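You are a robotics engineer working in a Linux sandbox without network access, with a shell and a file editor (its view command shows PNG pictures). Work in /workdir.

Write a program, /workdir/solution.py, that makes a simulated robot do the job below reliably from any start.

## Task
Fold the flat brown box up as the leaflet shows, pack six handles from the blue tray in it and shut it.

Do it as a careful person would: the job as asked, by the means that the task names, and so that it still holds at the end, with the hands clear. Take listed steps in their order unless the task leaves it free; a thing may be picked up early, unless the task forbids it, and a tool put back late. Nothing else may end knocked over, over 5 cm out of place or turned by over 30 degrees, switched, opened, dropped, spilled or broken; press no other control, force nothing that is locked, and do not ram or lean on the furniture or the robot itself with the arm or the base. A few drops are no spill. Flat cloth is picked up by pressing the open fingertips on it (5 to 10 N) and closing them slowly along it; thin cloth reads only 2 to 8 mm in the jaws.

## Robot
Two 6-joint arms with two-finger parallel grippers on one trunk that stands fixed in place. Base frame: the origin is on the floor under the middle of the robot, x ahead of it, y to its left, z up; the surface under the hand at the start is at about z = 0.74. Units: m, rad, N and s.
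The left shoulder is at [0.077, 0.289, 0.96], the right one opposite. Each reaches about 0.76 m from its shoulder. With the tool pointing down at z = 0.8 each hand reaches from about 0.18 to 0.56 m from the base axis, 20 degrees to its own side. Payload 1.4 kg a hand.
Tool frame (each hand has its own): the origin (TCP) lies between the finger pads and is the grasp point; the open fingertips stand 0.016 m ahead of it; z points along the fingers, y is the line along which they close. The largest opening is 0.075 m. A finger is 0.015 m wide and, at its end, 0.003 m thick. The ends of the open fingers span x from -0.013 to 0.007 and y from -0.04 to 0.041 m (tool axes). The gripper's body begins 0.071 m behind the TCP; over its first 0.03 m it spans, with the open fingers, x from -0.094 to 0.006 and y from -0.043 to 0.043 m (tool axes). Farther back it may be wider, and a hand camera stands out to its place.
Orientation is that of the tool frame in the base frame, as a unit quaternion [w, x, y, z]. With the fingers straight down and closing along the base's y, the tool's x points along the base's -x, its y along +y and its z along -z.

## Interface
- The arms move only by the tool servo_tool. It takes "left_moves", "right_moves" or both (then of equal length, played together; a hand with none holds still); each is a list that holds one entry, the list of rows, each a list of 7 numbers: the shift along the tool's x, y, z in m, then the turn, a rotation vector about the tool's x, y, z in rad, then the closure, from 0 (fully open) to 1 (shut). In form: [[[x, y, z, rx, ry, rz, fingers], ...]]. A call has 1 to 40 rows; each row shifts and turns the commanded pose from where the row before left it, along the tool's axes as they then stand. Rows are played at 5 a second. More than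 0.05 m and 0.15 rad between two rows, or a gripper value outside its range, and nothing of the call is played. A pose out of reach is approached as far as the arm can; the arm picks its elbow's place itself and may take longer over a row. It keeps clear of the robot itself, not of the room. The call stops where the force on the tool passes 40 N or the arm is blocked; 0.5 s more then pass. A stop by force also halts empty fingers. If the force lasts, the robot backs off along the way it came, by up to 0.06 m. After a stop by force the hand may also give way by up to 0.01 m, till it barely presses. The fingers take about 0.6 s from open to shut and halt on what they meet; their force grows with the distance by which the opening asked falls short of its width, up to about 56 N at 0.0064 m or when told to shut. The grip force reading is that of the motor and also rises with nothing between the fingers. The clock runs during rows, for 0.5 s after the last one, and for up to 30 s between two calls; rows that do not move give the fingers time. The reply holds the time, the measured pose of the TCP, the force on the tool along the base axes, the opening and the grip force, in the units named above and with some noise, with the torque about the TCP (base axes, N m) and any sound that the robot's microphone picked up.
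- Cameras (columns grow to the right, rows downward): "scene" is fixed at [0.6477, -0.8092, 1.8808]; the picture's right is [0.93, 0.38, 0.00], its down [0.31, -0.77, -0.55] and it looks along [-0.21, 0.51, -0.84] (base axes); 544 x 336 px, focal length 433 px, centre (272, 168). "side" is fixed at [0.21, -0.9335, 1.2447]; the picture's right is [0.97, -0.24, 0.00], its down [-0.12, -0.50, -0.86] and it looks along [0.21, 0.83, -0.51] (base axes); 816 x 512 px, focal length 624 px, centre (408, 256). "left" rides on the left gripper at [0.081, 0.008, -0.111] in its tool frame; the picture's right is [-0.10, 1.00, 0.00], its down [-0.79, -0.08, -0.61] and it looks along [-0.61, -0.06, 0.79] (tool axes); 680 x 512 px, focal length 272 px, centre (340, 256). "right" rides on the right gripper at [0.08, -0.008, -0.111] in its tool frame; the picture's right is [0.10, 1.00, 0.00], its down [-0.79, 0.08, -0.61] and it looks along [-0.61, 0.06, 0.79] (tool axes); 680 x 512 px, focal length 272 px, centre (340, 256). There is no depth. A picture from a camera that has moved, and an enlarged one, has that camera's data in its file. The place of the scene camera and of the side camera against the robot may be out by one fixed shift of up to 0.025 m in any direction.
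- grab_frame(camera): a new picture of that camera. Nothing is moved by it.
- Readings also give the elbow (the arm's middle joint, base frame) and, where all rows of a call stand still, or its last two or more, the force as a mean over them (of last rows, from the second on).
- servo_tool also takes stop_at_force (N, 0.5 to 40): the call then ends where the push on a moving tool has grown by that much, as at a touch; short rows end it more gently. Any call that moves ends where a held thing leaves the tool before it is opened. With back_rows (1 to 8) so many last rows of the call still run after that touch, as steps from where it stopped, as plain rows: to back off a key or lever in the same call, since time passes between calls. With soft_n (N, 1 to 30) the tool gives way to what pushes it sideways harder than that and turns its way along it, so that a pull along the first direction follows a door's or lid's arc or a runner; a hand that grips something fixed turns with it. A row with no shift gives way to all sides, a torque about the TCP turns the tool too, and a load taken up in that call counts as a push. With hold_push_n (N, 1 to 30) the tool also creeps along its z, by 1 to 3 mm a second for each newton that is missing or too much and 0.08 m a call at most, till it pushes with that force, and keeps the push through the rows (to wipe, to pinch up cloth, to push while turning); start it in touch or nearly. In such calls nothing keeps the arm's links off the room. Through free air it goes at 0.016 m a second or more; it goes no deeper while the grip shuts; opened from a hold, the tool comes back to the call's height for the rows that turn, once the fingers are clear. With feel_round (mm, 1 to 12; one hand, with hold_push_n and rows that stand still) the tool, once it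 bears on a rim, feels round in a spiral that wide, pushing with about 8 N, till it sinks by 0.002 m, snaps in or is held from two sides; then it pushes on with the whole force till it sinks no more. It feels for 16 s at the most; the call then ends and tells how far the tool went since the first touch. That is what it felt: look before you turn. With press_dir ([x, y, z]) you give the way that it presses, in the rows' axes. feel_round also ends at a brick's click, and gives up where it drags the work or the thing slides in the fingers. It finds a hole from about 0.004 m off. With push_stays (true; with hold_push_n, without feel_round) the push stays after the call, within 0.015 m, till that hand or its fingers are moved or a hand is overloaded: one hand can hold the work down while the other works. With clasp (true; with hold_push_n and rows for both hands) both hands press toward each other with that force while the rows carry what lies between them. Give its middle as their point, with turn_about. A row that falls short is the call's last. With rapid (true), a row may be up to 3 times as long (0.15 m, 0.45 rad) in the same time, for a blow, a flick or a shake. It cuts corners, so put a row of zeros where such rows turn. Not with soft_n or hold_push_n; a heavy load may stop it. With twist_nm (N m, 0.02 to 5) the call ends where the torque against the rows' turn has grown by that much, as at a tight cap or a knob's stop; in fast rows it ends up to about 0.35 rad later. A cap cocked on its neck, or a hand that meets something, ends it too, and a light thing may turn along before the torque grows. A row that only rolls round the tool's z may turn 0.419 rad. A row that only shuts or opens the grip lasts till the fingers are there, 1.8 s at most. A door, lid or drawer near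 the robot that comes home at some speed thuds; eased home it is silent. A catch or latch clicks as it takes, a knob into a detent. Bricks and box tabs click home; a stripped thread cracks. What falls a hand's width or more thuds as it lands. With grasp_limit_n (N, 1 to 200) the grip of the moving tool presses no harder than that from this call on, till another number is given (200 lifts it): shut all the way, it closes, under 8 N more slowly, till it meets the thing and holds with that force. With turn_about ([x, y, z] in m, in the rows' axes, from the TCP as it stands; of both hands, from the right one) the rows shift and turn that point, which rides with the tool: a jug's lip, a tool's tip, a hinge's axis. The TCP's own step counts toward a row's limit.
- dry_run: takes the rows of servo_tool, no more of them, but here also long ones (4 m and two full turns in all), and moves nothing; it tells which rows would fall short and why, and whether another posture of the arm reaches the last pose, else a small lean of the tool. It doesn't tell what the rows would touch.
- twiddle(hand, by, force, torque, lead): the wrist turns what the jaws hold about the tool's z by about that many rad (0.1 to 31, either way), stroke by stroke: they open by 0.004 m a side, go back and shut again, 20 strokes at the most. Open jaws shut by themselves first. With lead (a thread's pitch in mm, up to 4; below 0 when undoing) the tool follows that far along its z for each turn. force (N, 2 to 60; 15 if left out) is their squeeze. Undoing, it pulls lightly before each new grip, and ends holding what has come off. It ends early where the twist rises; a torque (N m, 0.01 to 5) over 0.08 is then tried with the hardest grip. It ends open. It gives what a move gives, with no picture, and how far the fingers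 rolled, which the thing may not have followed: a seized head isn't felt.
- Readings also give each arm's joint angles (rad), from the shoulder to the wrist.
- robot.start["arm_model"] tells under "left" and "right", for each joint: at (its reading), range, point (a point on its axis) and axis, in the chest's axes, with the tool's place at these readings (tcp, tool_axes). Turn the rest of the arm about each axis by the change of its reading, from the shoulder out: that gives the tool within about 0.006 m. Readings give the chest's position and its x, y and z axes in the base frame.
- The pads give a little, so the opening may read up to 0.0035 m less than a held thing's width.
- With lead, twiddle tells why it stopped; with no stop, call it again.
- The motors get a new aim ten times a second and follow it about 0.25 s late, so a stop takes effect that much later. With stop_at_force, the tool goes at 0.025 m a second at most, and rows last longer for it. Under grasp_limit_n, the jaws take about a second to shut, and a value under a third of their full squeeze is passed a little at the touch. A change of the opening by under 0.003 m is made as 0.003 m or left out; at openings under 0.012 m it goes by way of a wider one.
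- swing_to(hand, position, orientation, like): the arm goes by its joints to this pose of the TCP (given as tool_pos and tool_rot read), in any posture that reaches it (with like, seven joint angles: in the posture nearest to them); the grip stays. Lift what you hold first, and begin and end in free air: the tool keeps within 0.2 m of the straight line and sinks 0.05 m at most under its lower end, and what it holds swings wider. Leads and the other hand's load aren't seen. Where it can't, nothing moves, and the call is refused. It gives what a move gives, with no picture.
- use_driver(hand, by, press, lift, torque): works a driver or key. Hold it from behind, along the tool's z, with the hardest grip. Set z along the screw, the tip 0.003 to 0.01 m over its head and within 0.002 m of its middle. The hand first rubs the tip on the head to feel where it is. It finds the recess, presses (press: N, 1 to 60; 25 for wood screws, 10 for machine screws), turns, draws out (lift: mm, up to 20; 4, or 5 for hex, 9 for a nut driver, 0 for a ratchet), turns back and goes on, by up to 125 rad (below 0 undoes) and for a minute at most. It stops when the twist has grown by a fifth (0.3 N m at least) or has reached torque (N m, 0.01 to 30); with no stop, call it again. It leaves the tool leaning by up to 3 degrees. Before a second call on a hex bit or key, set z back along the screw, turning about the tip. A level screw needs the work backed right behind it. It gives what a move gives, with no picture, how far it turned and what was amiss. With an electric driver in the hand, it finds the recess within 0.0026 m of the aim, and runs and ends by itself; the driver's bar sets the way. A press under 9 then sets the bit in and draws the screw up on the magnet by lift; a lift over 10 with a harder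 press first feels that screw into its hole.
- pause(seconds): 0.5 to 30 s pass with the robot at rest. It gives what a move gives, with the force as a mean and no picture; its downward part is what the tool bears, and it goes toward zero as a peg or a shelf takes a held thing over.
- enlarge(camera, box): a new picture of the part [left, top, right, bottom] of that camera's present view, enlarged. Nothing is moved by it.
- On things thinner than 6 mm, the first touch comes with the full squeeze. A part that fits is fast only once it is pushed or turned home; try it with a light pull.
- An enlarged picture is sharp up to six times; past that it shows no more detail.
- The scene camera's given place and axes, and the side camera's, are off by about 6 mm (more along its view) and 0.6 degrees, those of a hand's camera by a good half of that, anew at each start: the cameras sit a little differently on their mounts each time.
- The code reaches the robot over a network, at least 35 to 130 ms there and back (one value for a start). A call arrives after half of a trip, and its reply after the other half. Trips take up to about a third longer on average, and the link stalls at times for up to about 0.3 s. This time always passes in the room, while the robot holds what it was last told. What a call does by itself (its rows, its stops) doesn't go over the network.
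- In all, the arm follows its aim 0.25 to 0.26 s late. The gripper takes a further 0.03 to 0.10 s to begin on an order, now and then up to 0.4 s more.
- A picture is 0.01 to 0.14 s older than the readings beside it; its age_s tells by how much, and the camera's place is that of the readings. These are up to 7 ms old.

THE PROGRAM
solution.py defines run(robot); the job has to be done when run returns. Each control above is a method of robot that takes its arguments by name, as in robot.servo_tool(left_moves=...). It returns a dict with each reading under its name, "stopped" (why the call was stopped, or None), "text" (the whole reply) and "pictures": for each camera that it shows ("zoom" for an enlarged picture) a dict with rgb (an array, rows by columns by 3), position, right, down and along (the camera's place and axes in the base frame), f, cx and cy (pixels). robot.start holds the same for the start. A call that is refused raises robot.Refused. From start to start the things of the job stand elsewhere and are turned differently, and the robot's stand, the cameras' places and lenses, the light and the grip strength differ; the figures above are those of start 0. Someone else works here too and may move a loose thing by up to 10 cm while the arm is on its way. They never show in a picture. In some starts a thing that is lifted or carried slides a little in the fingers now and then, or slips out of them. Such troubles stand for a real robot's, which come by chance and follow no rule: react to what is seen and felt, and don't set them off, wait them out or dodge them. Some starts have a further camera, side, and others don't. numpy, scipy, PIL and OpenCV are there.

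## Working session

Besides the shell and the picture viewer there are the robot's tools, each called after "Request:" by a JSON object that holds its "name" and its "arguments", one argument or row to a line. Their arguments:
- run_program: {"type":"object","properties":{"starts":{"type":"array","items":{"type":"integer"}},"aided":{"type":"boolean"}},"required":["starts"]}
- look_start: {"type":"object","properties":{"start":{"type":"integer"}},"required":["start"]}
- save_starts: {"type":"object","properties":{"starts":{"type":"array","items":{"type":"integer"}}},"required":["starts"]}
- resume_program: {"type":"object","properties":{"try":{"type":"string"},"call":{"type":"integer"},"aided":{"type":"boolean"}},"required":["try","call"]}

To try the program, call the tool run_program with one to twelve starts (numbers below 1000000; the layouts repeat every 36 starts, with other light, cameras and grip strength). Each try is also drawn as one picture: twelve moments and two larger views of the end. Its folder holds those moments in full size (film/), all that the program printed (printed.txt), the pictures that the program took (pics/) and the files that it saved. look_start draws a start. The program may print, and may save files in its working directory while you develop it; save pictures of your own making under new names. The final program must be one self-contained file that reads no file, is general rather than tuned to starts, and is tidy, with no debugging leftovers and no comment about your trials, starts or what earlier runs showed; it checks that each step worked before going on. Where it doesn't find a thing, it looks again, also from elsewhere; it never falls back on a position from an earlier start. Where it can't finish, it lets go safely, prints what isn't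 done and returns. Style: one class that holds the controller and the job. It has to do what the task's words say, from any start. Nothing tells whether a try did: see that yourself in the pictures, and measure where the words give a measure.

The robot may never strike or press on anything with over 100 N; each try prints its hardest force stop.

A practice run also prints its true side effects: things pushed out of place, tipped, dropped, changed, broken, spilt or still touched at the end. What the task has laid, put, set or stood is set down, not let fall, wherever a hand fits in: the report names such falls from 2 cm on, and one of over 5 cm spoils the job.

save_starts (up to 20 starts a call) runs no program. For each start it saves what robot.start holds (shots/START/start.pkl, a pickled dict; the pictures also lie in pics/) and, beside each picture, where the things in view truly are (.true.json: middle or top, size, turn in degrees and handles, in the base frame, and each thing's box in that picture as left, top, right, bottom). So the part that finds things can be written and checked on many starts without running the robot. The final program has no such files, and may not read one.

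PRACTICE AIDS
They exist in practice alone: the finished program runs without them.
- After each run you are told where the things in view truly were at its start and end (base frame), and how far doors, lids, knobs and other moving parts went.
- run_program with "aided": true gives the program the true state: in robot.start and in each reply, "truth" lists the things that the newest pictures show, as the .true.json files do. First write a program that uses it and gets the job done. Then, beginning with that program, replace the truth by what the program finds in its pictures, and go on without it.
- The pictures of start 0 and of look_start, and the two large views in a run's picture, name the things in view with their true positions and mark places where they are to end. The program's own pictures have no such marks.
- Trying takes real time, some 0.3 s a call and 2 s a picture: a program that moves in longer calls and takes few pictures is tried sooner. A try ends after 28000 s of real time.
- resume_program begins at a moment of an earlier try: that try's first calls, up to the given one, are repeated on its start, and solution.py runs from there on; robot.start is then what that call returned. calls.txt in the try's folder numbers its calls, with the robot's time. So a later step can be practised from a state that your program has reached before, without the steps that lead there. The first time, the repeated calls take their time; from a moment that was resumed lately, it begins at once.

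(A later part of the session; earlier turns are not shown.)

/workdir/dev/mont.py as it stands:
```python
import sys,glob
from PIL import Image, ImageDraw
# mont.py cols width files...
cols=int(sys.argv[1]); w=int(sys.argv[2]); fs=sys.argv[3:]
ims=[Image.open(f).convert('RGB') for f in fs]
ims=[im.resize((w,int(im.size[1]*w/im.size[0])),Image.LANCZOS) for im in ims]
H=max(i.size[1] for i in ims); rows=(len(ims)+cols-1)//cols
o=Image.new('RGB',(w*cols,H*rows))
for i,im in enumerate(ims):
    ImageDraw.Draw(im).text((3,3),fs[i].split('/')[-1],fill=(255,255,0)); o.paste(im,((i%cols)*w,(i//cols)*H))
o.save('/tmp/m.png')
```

```bash
cd /workdir/dev; cat lib.py; cat ex.py
```

```text
import numpy as np, time, os, json, pickle
from scipy.spatial.transform import Rotation as Rot
np.set_printoptions(precision=4, suppress=True, linewidth=160)
A = np.array
_log = open('log.txt', 'w') if __name__ != 'lib' else None
_print = print
def print(*a):
    if _log: _print(*a, file=_log, flush=True)
    else: _print(*a)
def unit(v):
    v = A(v, float); return v / np.linalg.norm(v)
def rot(v): return Rot.from_rotvec(v).as_matrix()
def rvec(R): return Rot.from_matrix(R).as_rotvec()
def Rz(a): return rot([0, 0, a])
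def quat2R(q): return Rot.from_quat([q[1], q[2], q[3], q[0]]).as_matrix()
def R2quat(R):
    x, y, z, w = Rot.from_matrix(R).as_quat(); return [w, x, y, z]
def pose(p, R=None):
    T = np.eye(4); T[:3, 3] = p
    if R is not None: T[:3, :3] = R
    return T
inv = np.linalg.inv
DOWN = np.diag([-1., 1., -1.])
rad = np.radians; deg = np.degrees
def frame(z, x=None, y=None):
    z = unit(z)
    if x is not None:
        x = unit(A(x, float) - np.dot(x, z) * z); y = np.cross(z, x)
    else:
        y = unit(A(y, float) - np.dot(y, z) * z); x = np.cross(y, z)
    return np.c_[x, y, z]
def ik(side, T):
    """joint angles (geometric) and margins"""
    s = 1 if side == 'left' else -1
    x, z = T[:3, 0], T[:3, 2]
    W = T[:3, 3] - 0.1665 * z - 0.044 * x - A([0.06, 0.3 * s, 0.96])
    az = np.arctan2(W[1], W[0])
    e = A([np.cos(az), np.sin(az), 0]); n = A([-e[1], e[0], 0])
    q5 = np.arcsin(np.clip(z @ n, -1, 1))
    ph = np.arctan2(z @ e, z[2]) % (2 * np.pi)
    l = np.sin(ph) * e + np.cos(ph) * A([0, 0, 1.])
    P = W - 0.074 * l
    r, h = P @ e - 0.02, P[2]
    d = np.hypot(r, h)
    L1, L2 = 0.264, 0.2523
    c = np.clip((d * d - L1 * L1 - L2 * L2) / (2 * L1 * L2), -1, 1)
    b = np.arccos(c)
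    q2 = np.arctan2(r, h) - np.arctan2(L2 * np.sin(b), L1 + L2 * np.cos(b))
    q3 = b + 0.2405
    q4 = ph - q2 - q3
    x0 = np.cross(n, l)
    q6 = np.arctan2(np.cross(x0, x) @ z, x0 @ x)
    b0 = A([0.06, 0.3 * s, 0.96]); S = b0 + 0.02 * e; El = S + L1 * (np.sin(q2) * e + np.cos(q2) * A([0, 0, 1.]))
    pts = [b0, S, El, P + b0, W + b0, W + b0]; axes = [A([0, 0, 1.]), n, n, n, -x0, z]
    J = A([np.r_[np.cross(a, T[:3, 3] - p), a] for p, a in zip(pts, axes)]).T
    return dict(q=A([az, q2, q3, q4, q5, q6]), reach=L1 + L2 - d, J=J, pts=A(pts))
KP = A([80, 80, 80, 10, 10, 10.])
def loaded(side, T, F, at=(0, 0, 0.016)):
    """command that makes the tip at T push with F"""
    k = ik(side, T); J = k['J']; w = np.r_[F, np.cross(T[:3, :3] @ at, F)]
    dq = J.T @ w / KP
    for j in range(5, -1, -1):
        R = rot(J[3:, j] * dq[j]); p = k['pts'][j]
        T = pose(p - R @ p, R) @ T
    return T
def feasible(side, T, m=0.1):
    k = ik(side, T); q = k['q']
    return k['reach'] > 0.012 and abs(q[3]) < 1.536 - m and abs(q[4]) < 1.536 - m and abs(q[5]) < 2.059 - m and q[2] < 3.05 - m
class Dev:
    def __init__(s, robot):
        s.r = robot; s.last = robot.start
        if 'left_tool_pos' not in s.last: s.last = robot.pause(seconds=0.5)
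        s.cmd = {h: s.meas(h) for h in ('left', 'right')}
        s.g = {h: float(np.clip(1 - s.last[h + '_finger_gap'] / 0.075, 0, 1)) for h in ('left', 'right')}
        for h in s.g:
            if s.g[h] > 0.9: s.g[h] = 1.0
        s.things = {}; s.note(robot.start); s.n = 0; s.hist = []
    def note(s, r):
        if 'left_tool_pos' in r: s.last = r
        for t in r.get('truth', []) or []:
            s.things[t['name'].replace('flat brown box', 'B').strip()] = t
        s.lasttruth = r.get('truth', [])
        return r
    def meas(s, h): return pose(s.last[h + '_tool_pos'], quat2R(s.last[h + '_tool_rot']))
    def force(s, h): return A(s.last.get(h + '_mean force', s.last[h + '_wrist_force']))
    def angles(s):
        return {t['name'][15:]: t['now'] for t in s.lasttruth if abs(t.get('now', 0)) > 0.5}
    def box(s):
        b = s.things['B']
        return pose([b['centre'][0], b['centre'][1], 0.74], Rz(rad(b['yaw'] - 180)))
    def interp(s, T0, T1, step, astep, n=None):
        w = rvec(T0[:3, :3].T @ T1[:3, :3]); d = T1[:3, 3] - T0[:3, 3]
        n = n or max(1, int(np.ceil(max(np.linalg.norm(d) / step, np.linalg.norm(w) / astep))))
        return [pose(T0[:3, 3] + d * k / n, T0[:3, :3] @ rot(w * k / n)) for k in range(1, n + 1)]
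    def play(s, paths, **kw):
        """paths: {hand: [(T, g)]}"""
        n = max(len(p) for p in paths.values())
        for i in range(0, n, 40):
            args = {}
            for h, p in paths.items():
                p = p + [p[-1]] * (n - len(p)); rows = []
                for T, g in p[i:i + 40]:
                    D = inv(s.cmd[h]) @ T
                    if g is not None: s.g[h] = g
                    rows.append([float(v) for v in (*D[:3, 3], *rvec(D[:3, :3]), s.g[h])]); s.cmd[h] = T
                args[h + '_moves'] = [rows]
            r = s.note(s.r.servo_tool(**args, **kw))
            s.hist.append(({h: s.cmd[h].copy() for h in s.cmd}, {k: v for k, v in r.items() if k not in ('truth', 'text')}))
            odd = [l for l in r['text'].split('\n') if not l.startswith(('left_','right_','clock','chest')) and 'joints allow' not in l]
            if odd: print('NOTE', odd)
            if r['stopped'] or any('short' in l for l in odd):
                for h in paths: s.cmd[h] = s.meas(h)
                break
        return r
    def go(s, h, *Ts, g=None, step=0.03, astep=0.14, hold=0, **kw):
        p = []; T0 = s.cmd[h]
        for T in Ts:
            p += s.interp(T0, T, step, astep); T0 = T
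        p += [T0] * hold
        return s.play({h: [(T, g) for T in p]}, **kw)
    def grip(s, h, g, **kw): return s.play({h: [(s.cmd[h], g)]}, **kw)
    def pic(s, cam, box=None):
        r = s.note(s.r.enlarge(camera=cam, box=[int(b) for b in box]) if box is not None else s.r.grab_frame(camera=cam))
        return r['pictures']['zoom' if box is not None else cam]
    def zoom(s, cam, P, size):
        c = s.cams[cam] if hasattr(s, 'cams') else None
        if c is None:
            s.cams = {k: s.r.start.get('pictures', {}).get(k) or s.pic(k) for k in ('side', 'scene')}; c = s.cams[cam]
        u, v = project(c, A([P]))[0]; w = size * c['f'] / ((A(P) - c['position']) @ c['along']) / 2
        H, W = c['rgb'].shape[:2]; hh = w * H / W
        u = np.clip(u, w, W - w); v = np.clip(v, hh, H - hh)
        return s.pic(cam, [u - w, v - hh, u + w, v + hh])
    def show(s, h, tag=''):
        M = s.meas(h); C = s.cmd[h]
        print(tag, h, 't=%.1f' % s.last['clock'], 'p', M[:3, 3], 'm-c mm', np.round((M[:3, 3] - C[:3, 3]) * 1000, 1), 'deg', np.round(deg(rvec(M[:3, :3] @ C[:3, :3].T)), 1), 'F', s.force(h), 'gap', s.last[h + '_finger_gap'])
def project(c, P):
    Q = (A(P) - c['position']) @ np.c_[c['right'], c['down'], c['along']]
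    return Q[..., :2] / Q[..., 2:] * c['f'] + [c['cx'], c['cy']]
HAND = A([  # x y z r in the tool frame
 (0,0,.008,.007),(-.004,0,-.008,.011),(-.008,0,-.028,.017),(-.035,0,-.03,.014),(-.012,0,-.05,.025),(-.045,0,-.05,.022),(-.078,0,-.052,.017),
 (-.012,.025,-.075,.02),(-.012,-.025,-.075,.02),(-.045,.025,-.075,.02),(-.045,-.025,-.075,.02),(-.078,.025,-.078,.02),(-.078,-.025,-.078,.02),
 (-.044,0,-.11,.034),(-.044,0,-.145,.034),(-.044,0,-.178,.034),(.02,0,-.118,.01),(.05,0,-.115,.01),(.08,0,-.111,.02)])
def spheres(side, T, k=None):
    k = k or ik(side, T); _, S, E, P, W, _ = k['pts']; ax = k['J'][3:, 4]
    out = [np.c_[HAND[:, :3] @ T[:3, :3].T + T[:3, 3], HAND[:, 3]]]
    l = unit(W - P); f = unit(P - E); up = np.cross(f, k['J'][3:, 3])
    out.append([[*(W + 0.05 * ax), .035], [*(P + 0.045 * ax + 0.02 * l), .03], [*P, .04]])
    out.append([[*(E + (P - E) * t + up * 0.058 * (1 - t)), .035] for t in np.linspace(0, .85, 6)])
    out.append([[*(S + (E - S) * t), .042] for t in np.linspace(0.4, 1, 4)])
    return np.vstack(out)
def clearance(a, b):
    D = np.linalg.norm(a[:, None, :3] - b[None, :, :3], axis=2) - a[:, None, 3] - b[None, :, 3]
    return D.min(), np.unravel_index(D.argmin(), D.shape)
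def fk(side, q):
    az,q2,q3,q4,q5,q6 = q
    e = A([np.cos(az), np.sin(az), 0]); n = A([-e[1], e[0], 0]); dirn = lambda a: np.sin(a)*e + np.cos(a)*A([0,0,1.])
    l = dirn(q2+q3+q4)
    W = A([0.06, 0.3 if side=='left' else -0.3, 0.96]) + 0.02*e + 0.264*dirn(q2) + 0.2523*dirn(q2+q3-0.2405) + 0.074*l
    z = np.cos(q5)*l + np.sin(q5)*n; x = rot(z*q6) @ np.cross(n, l)
    return pose(W + 0.1665*z + 0.044*x, np.c_[x, np.cross(z,x), z])
TIP = pose([0,0,-0.016]); TH=0.0027
def Hf(u,v,ang): return pose([u,v,0],Rz(rad(ang)))
def tool(roll, al, sg): return rot([0,-rad(roll),0]) @ rot([rad(al),0,0]) @ frame([0,0,-1],x=[0,sg,0])
class Ex(Dev):
    def __init__(s, robot):
        super().__init__(robot)
        s.corr = {'right':(A([-.0022,.002,.0005]), rot(rad([0,0.1,1.9]))), 'left':(np.zeros(3),np.eye(3))}
        s.park = {h: pose([0.28,y,0.95],DOWN) for h,y in (('left',0.25),('right',-0.35))}
        s.pic('scene'); s.B = s.box()
    def upd(s): s.B = s.box()
    def cal(s, h):
        c = s.pic(h); s.upd(); B2, n, m = fit_flat(c, s.B); E = s.B @ inv(B2); M = s.meas(h); Tt = E @ M
        print('fit', h, n, round(m,2), 'err mm', np.round((Tt-M)[:3,3]*1000,1), 'deg', np.round(deg(rvec(E[:3,:3])),1))
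        s.corr[h] = (Tt-M)[:3,3], E[:3,:3]
    def C(s, h, T, F=(0,0,0), at=(0,0,0.016)):
        dp,dR = s.corr[h]; T = s.B@T@TIP
        return loaded(h, pose(T[:3,3]-dp, dR.T@T[:3,:3]), s.B[:3,:3]@A(F,float), at=at)
    def tip(s, h):
        dp,dR = s.corr[h]; M = s.meas(h)
        return inv(s.B) @ pose(M[:3,3]+dp, dR@M[:3,:3]) @ inv(TIP)
    def st(s, h, tag=''):
        b = s.things['B']
        print('%-9s'%tag, h[0], 't%.0f'%s.last['clock'], 'n',len(s.hist), 'tip', np.round(s.tip(h)[:3,3]*1000), 'F', np.round(s.B[:3,:3].T@s.force(h)), 'gap %.1f grip %.0f'%(s.last[h+'_finger_gap']*1000, s.last[h+'_grasp_force']), 'box', b['centre'], b['yaw'], b['tilt'], {k:v for k,v in s.angles().items() if abs(v)>1.5})
    def see(s, P, size=0.3, cam='side'): return s.zoom(cam, (s.B@np.r_[P,1])[:3], size)
    def travel(s, h, T, g=None, hold=1):
        q0, q1 = ik(h, s.cmd[h])['q'], ik(h, T)['q']
        if not feasible(h,T,0.03): print('INFEASIBLE', h, q1, ik(h,T)['reach'])
        n = 2
        while True:
            P = [fk(h, q0+(q1-q0)*k/n) for k in range(n+1)]
            z0,z1 = s.cmd[h][2,3],T[2,3]
            for k,p in enumerate(P): p[2,3] = max(p[2,3], z0+(z1-z0)*k/n)
            P[-1] = T
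            if all(np.linalg.norm((inv(a)@b)[:3,3])<0.045 and np.linalg.norm(rvec((inv(a)@b)[:3,:3]))<0.145 for a,b in zip(P,P[1:])): break
            n += 1
        return s.go(h, *P[1:], g=g, step=0.049, astep=0.149, hold=hold)
    def wait(s, t): s.note(s.r.pause(seconds=t))
    def ang(s, name): return s.things['B '+name]['now']
    def fold(s, h, H, L, names, sg, al=0, top=55, a=0.010, rolls=(28,32,32), N=18, Pz=22, hold=6):
        def P(w, roll, z=TH, x=-a):
            e = A([np.cos(rad(roll)),0,np.sin(rad(roll))]); return H@pose(A([x,0,z])+e*w/2, tool(roll,al,sg))
        def C(w, roll, z=TH, F=0, x=-a):
            T = P(w,roll,z,x); return s.C(h, T, [0,0,-F], at=np.r_[T[:3,:3].T@((H@[x,0,z,1])[:3]-T[:3,3])]+[0,0,0.016] if roll>0 else (0,0,0.016))
        G = lambda w: 1-min(w,0.075)/0.075
        W = L+a+0.009; Z=(H@[0.01,0,0.02,1])[:3]
        s.upd(); s.travel(h, C(W,-3,0.07), g=G(W)); s.see(Z); s.upd()
        s.go(h, C(W,-3,0.012), hold=1); s.go(h, C(W,-3,0.004), C(W,-3,F=Pz), step=0.015, hold=1); s.st(h,'press')
        for rr in rolls:
            f0 = rad(sum(s.ang(n) for n in names)); hh = L*np.sin(f0); w0 = a+L*np.cos(f0)-0.003
            if f0>rad(26): break
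            s.go(h, C(w0,-3,F=Pz), g=1, hold=3, grasp_limit_n=N); s.st(h,'shut')
            path=[]
            for r in np.linspace(-3,rr,5)[1:]:
                w = a*np.cos(rad(r))+np.sqrt(L*L-(hh+a*np.sin(rad(r)))**2)-0.003; path.append(C(w,r,F=Pz))
            s.go(h,*path); s.st(h,'rolled'); s.wait(3); s.st(h,'held'); s.see(Z)
            s.go(h, C(W,rr,F=Pz*.7), g=G(W), hold=1); s.go(h, C(W,-3,F=Pz), hold=1); s.st(h,'back')
        s.go(h, C(0.04,-3,F=Pz), C(0.025,0,F=Pz), C(0.012,5,F=Pz/2), g=1, grasp_limit_n=30); s.st(h,'close')
        s.go(h, C(0.003,5,0.005,3,x=-0.002), hold=2); s.st(h,'pinched'); s.upd()
        s.go(h, C(0.003,top,0.005,3,x=-0.006)); s.wait(hold); s.st(h,'over'); s.see(Z)
        s.go(h, C(0.003,-3,0.006,0,x=-0.001)); s.go(h, C(0.03,-3,0.008,0,x=-0.014), g=G(0.03), hold=1); s.go(h, C(0.03,-3,0.08,0,x=-0.014)); s.st(h,'away'); s.upd()
```

```bash
cd /workdir/dev; cat vis.py; cat tru.py
```

```text
import cv2
from scipy.ndimage import map_coordinates
TABLE = 0.74
CARD = 0.0028
UP = A([0, 0, 1.0])


def blank_panels():
    """The panels of the blank: parent, a point of the crease, the way out from it, outline (mm)."""
    both = lambda half: half + [(-u, v) for u, v in half[::-1]]
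    table = {
        'base': (None, (0, 0), 0, both([(86.5, -76.5), (86.5, 76.5)])),
        'front': ('base', (0, 76.5), 90, both([(88, 76.5), (88, 124.7)])),
        'rim': ('front', (0, 124.7), 90, both([(83.3, 124.7), (83, 131.5)])),
        'inner': ('rim', (0, 131.5), 90, both([(83, 131.5), (80.3, 176.5)])),
        'back': ('base', (0, -76.5), -90, both([(86.5, -124.7), (86.5, -76.5)])),
        'lid': ('back', (0, -124.7), -90, both([(82, -267), (82, -124.7)])),
        'flap': ('lid', (0, -267), -90, both([(64.7, -305), (77, -267)])),
    }
    for name, k in (('far', 1), ('near', -1)):
        flip = lambda points: [(k * u, v) for u, v in points][::k]
        table[name + ' side'] = ('base', (k * 86.5, 0), 90 - 90 * k,
                                 flip([(86.5, -73.1), (134.4, -73.1), (134.4, 73.1), (86.5, 73.1)]))
        table[name + ' front ear'] = (name + ' side', (k * 110, 73.1), 90,
                                      flip([(89.5, 73.1), (132, 73.1), (132, 113), (122, 132), (89.5, 132)]))
        table[name + ' back ear'] = (name + ' side', (k * 110, -73.1), -90,
                                     flip([(89.5, -127), (122, -127), (132, -107), (132, -73.1), (89.5, -73.1)]))
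        table[name + ' wing'] = ('lid', (k * 82, -200), 90 - 90 * k,
                                 flip([(82, -258), (121.3, -243), (121.3, -173), (113, -156), (105, -143),
                                       (95, -133), (82, -127.5)]))
    panels = {}
    for name, (parent, point, way, outline) in table.items():
        corners = np.c_[A(outline) / 1000, np.full(len(outline), CARD / 2)]
        panels[name] = dict(parent=parent, point=A([point[0] / 1000, point[1] / 1000, CARD / 2]), way=rad(way),
                            axis=np.cross(Rz(rad(way))[:, 0], UP), corners=corners,
                            chain=(panels[parent]['chain'] + [name]) if parent else [])
    return panels


PANELS = blank_panels()
NAMES = list(PANELS)
HINGES = NAMES[1:]


def edge_samples(step=0.005):
    """Points along every panel's outline and along the slots: place, direction, panel, kind."""
    rows = []
    for k, (name, panel) in enumerate(PANELS.items()):
        creases = [p for n, p in PANELS.items() if p['parent'] and name in (n, p['parent'])]
        lines = [(a, b, None) for a, b in zip(panel['corners'], np.roll(panel['corners'], -1, 0))]
        if name == 'base':
            lines += [(A([u, 0.0698, CARD]), A([u + 0.034, 0.0698, CARD]), SLOT) for u in (-0.064, 0.030)]
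        for a, b, kind in lines:
            length = np.linalg.norm(b - a)
            folded = any(max(np.linalg.norm(np.cross(q - p['point'], p['axis'])) for q in (a, b)) < 0.001
                         for p in creases)
            count = int(length / step)
            for t in (np.arange(count) + 0.5) / max(count, 1):
                point = a + (b - a) * t
                if name == 'inner' and point[1] > 0.176 and 0.03 < abs(point[0]) < 0.064:
                    point = point + [0, 0.0025, 0]
                rows.append([*point, *(b - a) / length, k, kind or (CREASE if folded else CUT)])
    rows = A(rows)
    return rows[:, :3], rows[:, 3:6], rows[:, 6].astype(int), rows[:, 7].astype(int)


CREASE, CUT, SLOT = range(3)
EDGE_POINT, EDGE_WAY, EDGE_PANEL, EDGE_KIND = edge_samples()


def move(T, points):
    return A(points) @ T[:3, :3].T + T[:3, 3]


def turn_about(point, vector):
    R = rot(vector)
    return pose(point - R @ point, R)


def panel_poses(B, angles):
    """For each panel, the map from the flat blank to where it is now."""
    poses = {'base': B}
    for name in HINGES:
        panel = PANELS[name]
        poses[name] = poses[panel['parent']] @ turn_about(panel['point'], panel['axis'] * rad(angles[name]))
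    return poses


def card_hits(poses, eye, points):
    """For each panel, how far along the ray from eye to each point it is met (1 is at the point)."""
    hits = np.full((len(NAMES), len(points)), np.inf)
    for k, name in enumerate(NAMES):
        back = inv(poses[name])
        origin = move(back, eye)
        rays = move(back, points) - origin
        t = (CARD / 2 - origin[2]) / np.where(abs(rays[:, 2]) < 1e-9, 1e-9, rays[:, 2])
        flat = origin[:2] + rays[:, :2] * t[:, None]
        corners = PANELS[name]['corners'][:, :2]
        sides = np.roll(corners, -1, 0) - corners
        inward = np.c_[-sides[:, 1], sides[:, 0]]
        inside = (flat @ inward.T >= np.sum(corners * inward, 1)).all(1) & (t > 0)
        hits[k, inside] = t[inside]
    return hits


def prepare(picture):
    """Adds the colour planes that the searches use."""
    rgb = cv2.GaussianBlur(picture['rgb'].astype(np.float32), (0, 0), 0.8)
    red, green, blue = rgb[..., 0], rgb[..., 1], rgb[..., 2]
    brown = (red - blue > 0.2 * red + 3) & (green > blue)
    return dict(picture, hue=(green - (red + blue) / 2) / np.maximum(red - blue, 8), light=np.log(rgb.mean(2) + 6),
                brown=brown, other=cv2.dilate((~brown).astype(np.uint8), np.ones((5, 5), np.uint8)))


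def pixels(view, C, points):
    local = (A(points) - C[:3, 3]) @ C[:3, :3]
    return local[..., :2] / np.maximum(local[..., 2:], 1e-3) * view['f'] + [view['cx'], view['cy']]


def sample(plane, uv, order=1, outside=None):
    extra = dict(mode='nearest') if outside is None else dict(mode='constant', cval=outside)
    return map_coordinates(plane, [uv[..., 1] - 0.5, uv[..., 0] - 0.5], order=order, **extra)


def visible_edges(view, C, B, angles, only=None):
    """The card's edges that this camera should see: outlines against the table, and cut edges before card."""
    poses = panel_poses(B, angles)
    index = np.arange(len(EDGE_KIND)) if only is None else np.flatnonzero(np.isin(EDGE_PANEL, only))
    T = A([poses[name] for name in NAMES])[EDGE_PANEL[index]]
    point = np.einsum('nij,nj->ni', T[:, :3, :3], EDGE_POINT[index]) + T[:, :3, 3]
    way, normal = np.einsum('nij,nj->ni', T[:, :3, :3], EDGE_WAY[index]), T[:, :3, 2]
    eye = C[:3, 3]
    ray = point - eye
    across = np.cross(way, ray)
    across /= np.linalg.norm(across, axis=1, keepdims=True)
    across *= np.sign(np.sum(across * np.cross(way, normal), 1) + 1e-12)[:, None]
    rim = point + normal * (CARD / 2 * np.sign(np.sum(normal * across, 1)))[:, None]
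    distance = np.linalg.norm(ray, axis=1)
    hidden = card_hits(poses, eye, point)
    hidden[EDGE_PANEL[index], np.arange(len(index))] = np.inf
    seen = (hidden.min(0) > 1 - 0.004 / distance) & (ray @ C[:3, 2] > 0.04)
    beyond = np.minimum(*[card_hits(poses, eye, rim + across * gap).min(0) for gap in (0.0012, 0.004)])
    kind = EDGE_KIND[index]
    outline = np.isinf(beyond) & (kind != SLOT)
    before_card = (kind == SLOT) | ((kind == CUT) & np.isfinite(beyond) & ((beyond - 1) * distance > 0.008))
    point = np.where(outline[:, None], rim, point)
    uv = pixels(view, C, point)
    along = pixels(view, C, point + way * 1e-4) - uv
    scale = np.linalg.norm(along, axis=1) / 1e-4
    along /= scale[:, None] * 1e-4 + 1e-12
    out = np.c_[-along[:, 1], along[:, 0]]
    out *= np.sign(np.sum(out * (pixels(view, C, point + across * 1e-4) - uv), 1))[:, None]
    keep = seen & (outline | before_card) & (sample(view['other'], uv, 0, 1) == 0)
    found = dict(point=point, uv=uv, along=along, out=out, outline=outline, panel=EDGE_PANEL[index],
                 worth=np.clip(scale * 0.005 / 5, 0, 1))
    return {key: value[keep] for key, value in found.items()}, poses


def edge_response(view, edges, reach):
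    """How much like the expected edge the picture looks across each one; 1 is a clear edge."""
    offsets = np.arange(-reach - 4, reach + 4.01, 0.5)
    line = edges['uv'][:, None] + offsets[None, :, None] * edges['out'][:, None]
    band = line[None] + A([-2.0, 0, 2.0])[:, None, None, None] * edges['along'][None, :, None]
    hue, light = sample(view['hue'], band).mean(0), sample(view['light'], band).mean(0)
    run = lambda plane, kernel: cv2.filter2D(plane, -1, A([kernel], np.float32), borderType=cv2.BORDER_REPLICATE)
    step = run(hue, np.r_[np.ones(4), 0, -np.ones(4)] / 4) / 0.05
    dark = np.minimum(run(light, np.r_[np.ones(4) / 4, np.zeros(2), -np.ones(5) / 5, np.zeros(6)]),
                      run(light, np.r_[np.zeros(6), -np.ones(5) / 5, np.zeros(2), np.ones(4) / 4])) / 0.10
    shade = abs(run(light, np.r_[np.ones(4), 0, -np.ones(4)] / 4)) / 0.25
    response = np.where(edges['outline'][:, None], step, np.maximum(dark, np.minimum(shade, 0.9)))
    response[sample(view['other'], line, 0, 1) > 0] = 0
    return offsets[8:-8], response[:, 8:-8]


def edge_score(view, C, B, angles, only=None, reach=2):
    """Evidence for a state of the box: edges found where it puts them count for it, missing ones against."""
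    edges, _ = visible_edges(view, C, B, angles, only)
    if not len(edges['uv']):
        return 0.0
    offsets, response = edge_response(view, edges, reach)
    best = (np.clip(response, 0, 1) * (1 - 0.3 * (offsets / reach) ** 2)).max(1)
    return float(np.sum((best - 0.45) * edges['worth']))


def joint_axes(side, q):
    k = ik(side, fk(side, q))
    return k['pts'], k['J'][3:].T


def place_pose(place):
    return pose([place[0], place[1], TABLE], Rz(place[2]))


def fit_box(view, side, q, mount, slack, place, angles, free, spread, reaches=(16, 10, 6, 4, 3, 3)):
    """Fits the arm's joint errors, the box's place and the free hinges to one picture of a hand's camera."""
    prior = np.r_[slack, place, rad([angles[name] for name in free])]
    x, angles = prior.copy(), dict(angles)
    for reach in reaches:
        C, B = fk(side, q + x[:6]) @ mount, place_pose(x[6:9])
        edges, poses = visible_edges(view, C, B, angles)
        if len(edges['uv']) < 10:
            return None
        offsets, response = edge_response(view, edges, reach)
        rows = np.arange(len(response))
        j = np.clip((np.minimum(response, 1.0) + 0.1 * response - 0.2 * abs(offsets) / reach).argmax(1), 1, len(offsets) - 2)
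        for _ in range(3):
            j = np.clip(j + (response[rows, j + 1] > response[rows, j]) - (response[rows, j - 1] > response[rows, j]),
                        1, len(offsets) - 2)
        a, b, c = response[rows, j - 1], response[rows, j], response[rows, j + 1]
        miss = offsets[j] + np.clip(0.25 * (a - c) / np.minimum(a - 2 * b + c, -1e-6), -0.5, 0.5)
        P = edges['point']
        pull = np.stack([np.sum((pixels(view, C, P + e) - edges['uv']) * edges['out'], 1) / 1e-5
                         for e in np.eye(3) * 1e-5], 1)
        motions = [-np.cross(axis, P - point) for point, axis in zip(*joint_axes(side, q + x[:6]))]
        motions += [A([1.0, 0, 0]), A([0, 1.0, 0]), np.cross(UP, P - B[:3, 3])]
        for name in free:
            moved = np.isin(edges['panel'], [k for k, n in enumerate(NAMES) if name in PANELS[n]['chain']])
            T = poses[name]
            motions.append(np.cross(T[:3, :3] @ PANELS[name]['axis'], P - move(T, PANELS[name]['point'])) * moved[:, None])
        J = np.stack([np.sum(pull * motion, 1) for motion in motions], 1)
        trust = (b > 0.5) * edges['worth'] * np.where(edges['outline'], 1, 0.3) / max(1.5, reach / 2) ** 2
        change = np.zeros(len(x))
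        for _ in range(5):
            weight = trust / (1 + ((miss - J @ change) / max(0.8, reach / 4)) ** 2)
            information = J.T @ (J * weight[:, None]) + np.diag(spread ** -2.0)
            change = np.linalg.solve(information, J.T @ (weight * miss) + (prior - x) / spread ** 2)
        x += change
        angles.update(zip(free, deg(x[9:])))
    good = (b > 0.5) & (abs(miss - J @ change) < 1.5)
    return dict(slack=x[:6], place=x[6:9], angles=angles, good=float(np.sum(good * edges['worth'])),
                share=float(np.sum(good * edges['worth']) / np.sum(edges['worth'])), cover=inv(information),
                edges=edges, ok=good)


FINGER = A([[6.3, 23.3, -60], [6.3, 23.4, -50], [6.3, 15.6, -31], [6.3, 7.5, -12], [6.3, 2.6, 15.3], [6.3, 0, 15.3],
            [-5.7, 0, 15.3], [-23.4, 0, -8], [-42.9, 0, -38]]) / 1000


def fit_mount(view, mount, gap):
    """Corrects the camera's place on the hand by the outline of the open fingers."""
    points, ways = [], []
    for k in (1, -1):
        corners = (FINGER + [0, gap / 2, 0]) * [1, k, 1]
        for a, b, count in zip(corners, corners[1:], (1, 5, 5, 8, 2, 4, 6, 6)):
            points += [a + (b - a) * t for t in (np.arange(count) + 0.5) / count]
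            ways += [unit(b - a) * k] * count
    points, ways = A(points), A(ways)
    light = cv2.GaussianBlur(view['rgb'].max(2).astype(np.float32), (0, 0), 0.6)
    shifted = lambda x: pose(mount[:3, 3] + x[:3], mount[:3, :3] @ rot(x[3:]))
    spread, x = np.r_[[0.003] * 3, [0.0045] * 3], np.zeros(6)
    for reach in (20, 14, 10, 6, 4, 3, 3):
        uv = pixels(view, shifted(x), points)
        along = pixels(view, shifted(x), points + ways * 1e-4) - uv
        out = np.c_[-along[:, 1], along[:, 0]] / np.linalg.norm(along, axis=1, keepdims=True)
        offsets = np.arange(-reach, reach + 0.01, 0.25)
        across = lambda shift: sample(light, uv[:, None] + (offsets + shift)[None, :, None] * out[:, None])
        response = across(1) - across(-1)
        miss, clear = offsets[response.argmax(1)], response.max(1) > 12
        J = np.stack([np.sum((pixels(view, shifted(x + e), points) - uv) * out, 1) / 1e-5 for e in np.eye(6) * 1e-5], 1)
        change = np.zeros(6)
        for _ in range(5):
            weight = clear / 0.36 / (1 + ((miss - J @ change) / max(0.4, reach / 6)) ** 2)
            change = np.linalg.solve(J.T @ (J * weight[:, None]) + np.diag(spread ** -2.0), J.T @ (weight * miss) - x / spread ** 2)
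        x += change
    return shifted(x), int(np.sum(clear & (abs(miss - J @ change) < 1)))


def camera_pose(picture):
    return pose(picture['position'], np.c_[picture['right'], picture['down'], picture['along']])
TN = {'front wall':'front','wall top':'rim','inner wall':'inner','back wall':'back','lid':'lid','lid flap':'flap','left side':'far side','right side':'near side','left front ear':'far front ear','right front ear':'near front ear','left back ear':'far back ear','right back ear':'near back ear','left lid wing':'far wing','right lid wing':'near wing'}
def true_angles(things):
    a = {n:0.0 for n in HINGES}
    for k,n in TN.items():
        if 'B '+k in things: a[n]=things['B '+k]['now']
    return a
def true_place(things):
    b=things['B']; return A([b['centre'][0],b['centre'][1],rad(b['yaw']%360-180)])
def overlay(view, fit, scale=1):
    im=view['rgb'].copy(); e=fit['edges']
    for uv,o,ok in zip(e['uv'],e['outline'],fit['ok']): cv2.circle(im,(int(uv[0]*16-8),int(uv[1]*16-8)),18,((0,255,0) if o else (0,255,255)) if ok else ((255,0,0) if o else (255,0,255)),-1,cv2.LINE_AA,4)
    return im
def tile(ims, cols, path='/tmp/m.png'):
    from PIL import Image
    ims=[cv2.resize(i,(680,512)) for i in ims]; ims+= [ims[0]*0]*(-len(ims)%cols)
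    Image.fromarray(np.vstack([np.hstack(ims[i:i+cols]) for i in range(0,len(ims),cols)])).save(path)
```

View /workdir/start0/pics/000_side.png

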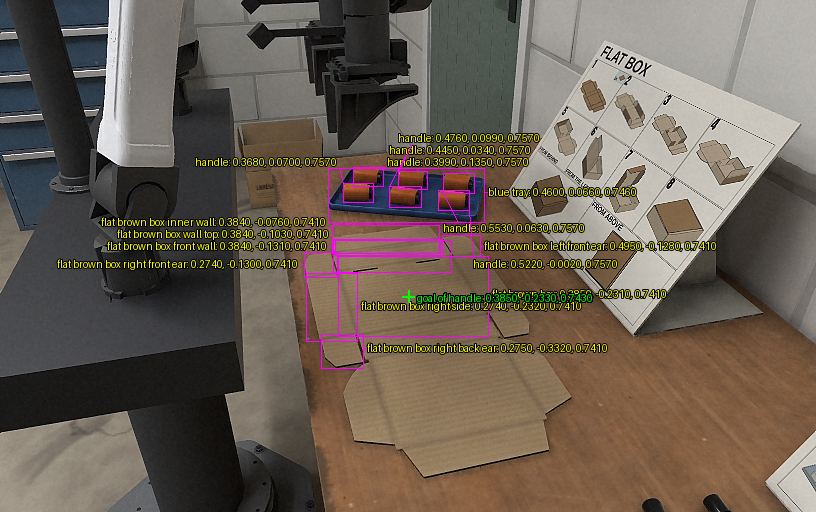

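```bash
cd /workdir; cat dev/e7.py dev/e8.py dev/e9.py; cat runs/017_start12/log.txt | cut -c1-260; ls runs; ls shots/12 shots/12/pics; cat shots/12/pics/000_scene.true.json | head -150
```

```text
def run(robot):
    d = Dev(robot); h='right'; d.pic('side')
    def P(ui, v, zi, w, phi):
        phi = rad(phi); e = A([np.cos(phi),0,np.sin(phi)])
        return pose(A([ui,v,zi])+e*w/2, frame([np.sin(phi),0,-np.cos(phi)], x=[0,-1,0]))
    cr = Cal.__new__(Cal); cr.d=d; cr.h=h; cr.dp=A([-.0022,.002,.0005]); cr.dR=rot(rad([0,0.1,1.9])); cr.B=B=d.box()
    def st(tag):
        cr.show(tag); print('    gap',d.last['right_finger_gap'], 'grip',d.last['right_grasp_force'], 't', d.last['clock'], 'box', d.things['B']['centre'], d.things['B']['yaw'], d.things['B']['tilt'])
    Z = (B@[0.09,0,0.02,1])[:3]; d.zoom('side', Z, 0.3)
    ui=0.08
    for top,wait in ((0,1),(0,10),(20,1),(20,10),(45,1),(45,10),(45,25)):
        print('--- trial',top,wait); cr.B=d.box()
        d.go(h, cr(P(0.065,0,0.06,0.05,0)), g=1/3)
        d.go(h, cr(P(0.065,0,0.02,0.05,0)), cr(P(0.08,0,0.02,0.012,0)), g=None)
        d.go(h, cr(P(0.08,0,0.012,0.003,0)), g=1, hold=2, grasp_limit_n=30)
        d.go(h, cr(P(0.083,0,0.005,0.003,0),[0,0,-3]), cr(P(0.083,0,0.005,0.003,top),[0,0,-3])); st('folded')
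        d.note(robot.pause(seconds=wait)); st('waited'); d.zoom('side', Z, 0.3)
        d.go(h, cr(P(0.083,0,0.008,0.003,0)))
        d.go(h, cr(P(0.07,0,0.01,0.05,0)), g=1/3, hold=2)
        d.go(h, cr(P(0.07,0,0.06,0.05,0))); st('away')
def run(robot):
    d = Ex(robot)
    d.travel('left', d.C('left', pose([0,0.1,0.06], Rz(-0.8)@frame([0,-0.3,-1],x=[0,1,0])@Rz(0))), hold=2) if False else None
    d.travel('right', d.park['right'])
    d.travel('left', d.C('left', pose([0,0.06,0.06], frame([0.1,-0.2,-1],x=[0,1,0]))), hold=2); d.cal('left')
    d.travel('left', d.park['left'])
    d.fold('right', Hf(.0865,0,0), .048, ['left side'], -1, top=58)
    d.fold('right', Hf(-.0865,0,180), .048, ['right side'], 1, top=45)
def run(robot):
    d = Ex(robot); out=[]
    def shot(h):
        c=d.pic(h); d.pic('scene'); d.upd(); out.append(dict(h=h,M=d.meas(h),gap=d.last[h+'_finger_gap'],c=c,things=dict(d.things)))
    for p,z,x in (([-0.08,0,0.07],[0,0,-1],[0,-1,0]),([0,0,0.12],[0,0,-1],[1,0,0]),([0,-0.12,0.10],[0,0,-1],[0,-1,0]),([0.0,-0.2,0.08],[0,0,-1],[1,0,0]),([0,0.1,0.08],[0,0.1,-1],[0,-1,0]),([0.09,-0.1,0.07],[0,0,-1],[1,-1,0])):
        d.travel('right', d.C('right', pose(p,frame(z,x=x))), g=0, hold=2); shot('right')
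    d.travel('right', d.park['right'])
    for p,z,x in (([0,0.14,0.07],[0,-0.4,-1],[1,0,0]),([-0.09,0.1,0.07],[0,-0.2,-1],[0,1,0])):
        d.travel('left', d.C('left', pose(p,frame(z,x=x))), g=0, hold=2); shot('left')
    pickle.dump(out,open('shots.pkl','wb'))
fit left 152 0.24 err mm [ 0.9  2.2 -5.7] deg [ 1.8 -1.1 -0.1]
INFEASIBLE right [ 0.5096  1.2889  0.4012  1.4966  0.023  -1.0983] 0.0016646183002601012
press     r t16 n 6 tip [108.   2.  -1.] F [-3.  0. 21.] gap 66.6 grip 0 box [0.395, -0.096, 0.741] -176.0 0 {}
shut      r t18 n 7 tip [102.   4.  -1.] F [ 2.  0. 21.] gap 54.1 grip 14 box [0.396, -0.096, 0.741] -176.0 0 {}
rolled    r t19 n 8 tip [99.  2.  9.] F [ 2.  1. 19.] gap 46.6 grip 6 box [0.395, -0.096, 0.741] -176.0 0 {'left side': 32.8}
held      r t23 n 8 tip [99.  4. 10.] F [ 2. -0. 19.] gap 43.2 grip 15 box [0.394, -0.096, 0.741] -176.0 0 {'left side': 31.0}
back      r t26 n 10 tip [115.   3.  -0.] F [ 1. -1. 22.] gap 67.0 grip 0 box [0.393, -0.096, 0.742] -176.0 0 {'left side': 8.8}
shut      r t28 n 11 tip [105.   2.   0.] F [ 1.  0. 21.] gap 44.5 grip 15 box [0.393, -0.096, 0.741] -176.0 0 {'left side': 8.3}
rolled    r t30 n 12 tip [96.  4. 10.] F [ 2. -0. 20.] gap 44.2 grip 15 box [0.393, -0.096, 0.741] -176.0 0 {'left side': 43.1}
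held      r t34 n 12 tip [96.  4. 10.] F [ 1. -0. 19.] gap 44.2 grip 15 box [0.393, -0.096, 0.741] -176.0 0 {'left side': 43.2}
back      r t37 n 14 tip [115.   3.   0.] F [ 0. -1. 20.] gap 67.0 grip 0 box [0.393, -0.096, 0.742] -176.0 0 {'left side': 16.8}
shut      r t39 n 15 tip [103.   4.  -0.] F [ 2.  0. 21.] gap 43.9 grip 10 box [0.393, -0.096, 0.742] -176.0 0 {'left side': 16.4}
rolled    r t40 n 16 tip [96.  2. 10.] F [ 1.  1. 19.] gap 42.8 grip 14 box [0.393, -0.096, 0.741] -176.0 0 {'left side': 51.6}
held      r t44 n 16 tip [96.  3. 10.] F [ 1. -0. 20.] gap 42.8 grip 15 box [0.393, -0.096, 0.741] -176.0 0 {'left side': 51.6}
back      r t47 n 18 tip [114.   3.  -0.] F [ 0. -1. 20.] gap 66.6 grip 0 box [0.393, -0.096, 0.741] -176.0 0 {'left side': 21.7}
close     r t48 n 19 tip [103.   5.  10.] F [ 5.  1. 10.] gap 36.7 grip 10 box [0.391, -0.096, 0.741] -176.0 0 {'left side': 30.8}
pinched   r t50 n 20 tip [103.   4.  23.] F [-0. -1.  7.] gap 17.3 grip 18 box [0.39, -0.097, 0.741] -176.0 0 {'left side': 48.3}
over      r t58 n 21 tip [88.  7. 20.] F [-1.  0.  6.] gap 3.1 grip 27 box [0.423, -0.091, 0.741] -177.0 0 {'left side': 145.6, 'left back ear': -20.9, 'left front ear': -20.6}
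away      r t63 n 24 tip [88. -3. 76.] F [-0.  0.  1.] gap 30.3 grip 0 box [0.405, -0.097, 0.741] -173.0 0 {'left side': 84.8, 'left back ear': -6.9, 'left front ear': -6.7}
press     r t68 n 27 tip [-113.    2.    1.] F [ 1. -0. 22.] gap 67.0 grip 0 box [0.405, -0.097, 0.741] -173.0 0 {}
shut      r t69 n 28 tip [-110.    1.    1.] F [-3.  1. 21.] gap 59.2 grip 15 box [0.403, -0.098, 0.741] -173.0 0 {'left side': 84.7}
rolled    r t70 n 29 tip [-105.   -0.   17.] F [-5. -2. 21.] gap 53.4 grip 5 box [0.403, -0.098, 0.741] -173.0 0 {'right side': 37.9, 'left side': 84.7}
held      r t74 n 29 tip [-109.    0.   15.] F [-2.  0. 21.] gap 43.5 grip 15 box [0.406, -0.097, 0.741] -174.0 0 {'right side': 31.6, 'left side': 84.5}
back      r t77 n 31 tip [-124.   -6.    2.] F [-3.  1. 25.] gap 67.0 grip 0 box [0.406, -0.097, 0.742] -174.0 0 {'right side': 9.3}
shut      r t79 n 32 tip [-113.   -7.    1.] F [-4. -0. 24.] gap 44.5 grip 15 box [0.406, -0.097, 0.742] -174.0 0 {'right side': 9.0, 'left side': 84.5}
rolled    r t81 n 33 tip [-107.   -8.   16.] F [-5. -3. 22.] gap 44.2 grip 15 box [0.406, -0.097, 0.741] -174.0 0 {'right side': 45.1, 'left side': 84.5}
held      r t84 n 33 tip [-107.   -8.   16.] F [-0. -0. 21.] gap 44.2 grip 15 box [0.406, -0.097, 0.741] -174.0 0 {'right side': 45.1, 'left side': 84.5}
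back      r t87 n 35 tip [-124.   -7.    2.] F [-5. -0. 24.] gap 66.6 grip 0 box [0.406, -0.097, 0.742] -174.0 0 {'right side': 16.2}
shut      r t88 n 36 tip [-114.   -7.    1.] F [-5. -0. 25.] gap 46.9 grip 0 box [0.406, -0.097, 0.742] -174.0 0 {'right side': 16.2, 'left side': 84.5}
rolled    r t90 n 37 tip [-106.   -7.   16.] F [ 1. -1. 19.] gap 42.8 grip 15 box [0.406, -0.097, 0.741] -174.0 0 {'right side': 52.3, 'left side': 84.5}
held      r t93 n 37 tip [-106.   -7.   16.] F [-1. -0. 21.] gap 42.8 grip 14 box [0.406, -0.097, 0.741] -174.0 0 {'right side': 52.3, 'left side': 84.5}
back      r t96 n 39 tip [-122.   -7.    1.] F [-4.  1. 22.] gap 66.6 grip 0 box [0.406, -0.097, 0.741] -174.0 0 {'right side': 22.1}
close     r t98 n 40 tip [-109.   -7.   11.] F [-2.  2. 14.] gap 37.1 grip 15 box [0.41, -0.098, 0.741] -174.0 0 {'right side': 29.1, 'left side': 84.4}
pinched   r t99 n 41 tip [-110.   -8.   19.] F [-3.  0. 12.] gap 23.5 grip 24 box [0.41, -0.098, 0.741] -174.0 0 {'right side': 38.6, 'left side': 84.4}
NOTE ['right hand out of reach, approached as far as the arm can: row 5 (row 5: joint 4 at its end (1 is at the shoulder); short by 0.003 m and 0.052 rad)', 'stops so far: 1, the hardest at 40 N', 'stopped in row 5 (right hand): the force on the tool passed it
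over      r t107 n 42 tip [-95. -11.  40.] F [-0. -1.  1.] gap 2.4 grip 28 box [0.385, -0.107, 0.745] -177.0 2 {'right side': 125.9, 'left side': 84.3, 'left back ear': -6.9}
NOTE ['stops so far: 1, the hardest at 40 N']
NOTE ['stops so far: 1, the hardest at 40 N']
NOTE ['stops so far: 1, the hardest at 40 N']
away      r t111 n 45 tip [-86.   3.  72.] F [-0. -0. -1.] gap 30.3 grip 0 box [0.411, -0.101, 0.742] 179.0 0 {'right side': 73.2, 'left side': 84.2}
002_start0
003_start0
004_start0
005_start12
006_start12
007_start12
008_start12
009_start12
010_start14
011_start14
012_start14
013_start12
014_start12
015_start12
016_start12
017_start12
018_start12
shots/12:
pics
start.pkl

shots/12/pics:
000_left.json
000_left.png
000_left.true.json
000_right.json
000_right.png
000_right.true.json
000_scene.json
000_scene.png
000_scene.true.json
000_side.json
000_side.png
000_side.true.json
{"time_s": 0.0, "things": [{"name": "flat brown box", "centre": [0.395, -0.096, 0.741], "size": [0.173, 0.153, 0.003], "yaw": -176.0, "tilt": 0, "foot_top_z": [0.74, 0.743], "box": [216, 111, 316, 191]}, {"name": "handle", "centre": [0.409, 0.228, 0.757], "size": [0.028, 0.052, 0.028], "yaw": -89.0, "tilt": 2, "foot_top_z": [0.742, 0.772], "box": [341, 246, 369, 272]}, {"name": "flat brown box inside", "top": [0.395, -0.097, 0.743], "size": [0.146, 0.116], "yaw": -176.0}, {"name": "handle", "centre": [0.579, 0.219, 0.757], "size": [0.028, 0.052, 0.028], "yaw": -85.0, "tilt": 2, "foot_top_z": [0.742, 0.772], "box": [266, 292, 296, 321]}, {"name": "handle", "centre": [0.405, 0.156, 0.757], "size": [0.028, 0.052, 0.028], "yaw": -99.0, "tilt": 2, "foot_top_z": [0.742, 0.772], "box": [319, 219, 347, 241]}, {"name": "handle", "centre": [0.49, 0.152, 0.757], "size": [0.028, 0.052, 0.028], "yaw": -88.0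, "tilt": 2, "foot_top_z": [0.742, 0.772], "box": [284, 238, 311, 264]}, {"name": "handle", "centre": [0.494, 0.224, 0.757], "size": [0.028, 0.052, 0.028], "yaw": -96.0, "tilt": 2, "foot_top_z": [0.742, 0.772], "box": [305, 269, 334, 295]}, {"name": "handle", "centre": [0.575, 0.147, 0.757], "size": [0.028, 0.052, 0.028], "yaw": -95.0, "tilt": 2, "foot_top_z": [0.742, 0.772], "box": [246, 261, 275, 286]}, {"name": "flat brown box right front ear", "centre": [0.278, 0.0, 0.741], "handles": [[0.281, 0.023, 0.741]], "moves": "turns", "axis": [1.0, 0.06, 0.0], "pivot": [0.279, -0.03, 0.741], "now": -0.0, "shut_open": [90.0, 0.0], "box": [316, 139, 344, 165]}, {"name": "flat brown box right side", "centre": [0.284, -0.103, 0.741], "moves": "turns", "axis": [-0.06, 1.0, 0.0], "pivot": [0.308, -0.101, 0.741], "now": 0.0, "shut_open": [90.0, 0.0], "box": [275, 102, 330, 149]}, {"name": "flat brown box front wall", "centre": [0.388, 0.005, 0.741], "moves": "turns", "axis": [1.0, 0.06, 0.0], "pivot": [0.39, -0.019, 0.741], "now": -0.0, "shut_open": [90.0, 0.0], "box": [257, 150, 331, 207]}, {"name": "flat brown box wall top", "centre": [0.386, 0.032, 0.741], "moves": "turns", "axis": [1.0, 0.06, 0.0], "pivot": [0.387, 0.029, 0.741], "now": -0.0, "shut_open": [90.0, 0.0], "box": [272, 164, 331, 207]}, {"name": "flat brown box inner wall", "centre": [0.385, 0.059, 0.741], "handles": [[0.384, 0.075, 0.741]], "moves": "turns", "axis": [1.0, 0.06, 0.0], "pivot": [0.386, 0.035, 0.741], "now": 0.0, "shut_open": [90.0, 0.0], "box": [273, 166, 345, 222]}, {"name": "blue tray", "centre": [0.492, 0.187, 0.746], "size": [0.16, 0.26, 0.013], "yaw": -93.0, "tilt": 0, "foot_top_z": [0.74, 0.753], "box": [231, 205, 385, 336]}, {"name": "flat brown box right back ear", "centre": [0.291, -0.203, 0.741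], "handles": [[0.296, -0.223, 0.741]], "moves": "turns", "axis": [-1.0, -0.06, 0.0], "pivot": [0.288, -0.176, 0.741], "now": 0.0, "shut_open": [90.0, 0.0], "box": [262, 92, 289, 111]}, {"name": "flat brown box back wall", "centre": [0.401, -0.196, 0.741], "moves": "turns", "axis": [-1.0, -0.06, 0.0], "pivot": [0.399, -0.172, 0.741], "now": -0.0, "shut_open": [90.0, 0.0], "box": [204, 99, 274, 146]}]}
```

```bash
cd /workdir; ls runs/002_start0/pics runs/003_start0/pics pics | head -60; cat dev/e1.py
```

```text
pics:

runs/002_start0/pics:
000_left.json
000_left.png
000_right.json
000_right.png
000_scene.json
000_scene.png
000_side.json
000_side.png
001_zoom.json
001_zoom.png
002_zoom.json
002_zoom.png
003_zoom.json
003_zoom.png
004_zoom.json
004_zoom.png
005_zoom.json
005_zoom.png
006_zoom.json
006_zoom.png
007_zoom.json
007_zoom.png
008_zoom.json
008_zoom.png

runs/003_start0/pics:
000_left.json
000_left.png
000_right.json
000_right.png
000_scene.json
000_scene.png
000_side.json
000_side.png
015_side.json
015_side.png
016_zoom.json
016_zoom.png
def run(robot):
    d = Dev(robot); B = d.box(); log = []
    for h in ('left','right'): print(ik(h, d.meas(h)), d.last[h+'_joint angles'])
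    d.go('left', pose([0.25,0.35,1.0], DOWN))
    c = robot.start['pictures']['side']
    P = A([0.33,-0.33,1.0]); look = unit(P - c['position'])
    for R, g in ((frame(c['down'], y=look), 0), (frame(c['down'], x=look), 0), (frame(c['down'], x=look), 1)):
        print(ik('right', pose(P, R)))
    for a, g in ((-0.24, 0), (-0.24+1.5, 0), (-0.24+1.5, 1)):
        T = pose(P, Rz(a) @ DOWN)
        d.go('right', T, g=g, hold=2); d.show('right')
        d.zoom('side', P + [0,0,0.06], 0.34)
        d.zoom('side', P + [0,0,0.0], 0.12)
    d.pic('right')
    for h, p, R in (('right', [0.0,-0.05,0.22], rot([0,0.3,0])@DOWN),('right', [0.0,-0.13,0.2], rot([0,0.5,0])@DOWN),('right', [-0.02,0.05,0.13], rot([0,0.5,0])@DOWN), ('right', [0.05,-0.1,0.13], Rz(0.8)@DOWN),('right', [0.05,0.0,0.13], Rz(-0.5)@DOWN)):
        T = B @ pose(p, R); print(ik(h, T))
        d.go(h, T, g=1, hold=3); d.show(h)
        log.append((d.last, d.pic(h)))
    pickle.dump(log, open('log.pkl', 'wb'))
```

```bash
cd /workdir; python3 dev/mont.py 2 800 runs/002_start0/pics/00[1-4]_zoom.png
```

```text
(no output)
```

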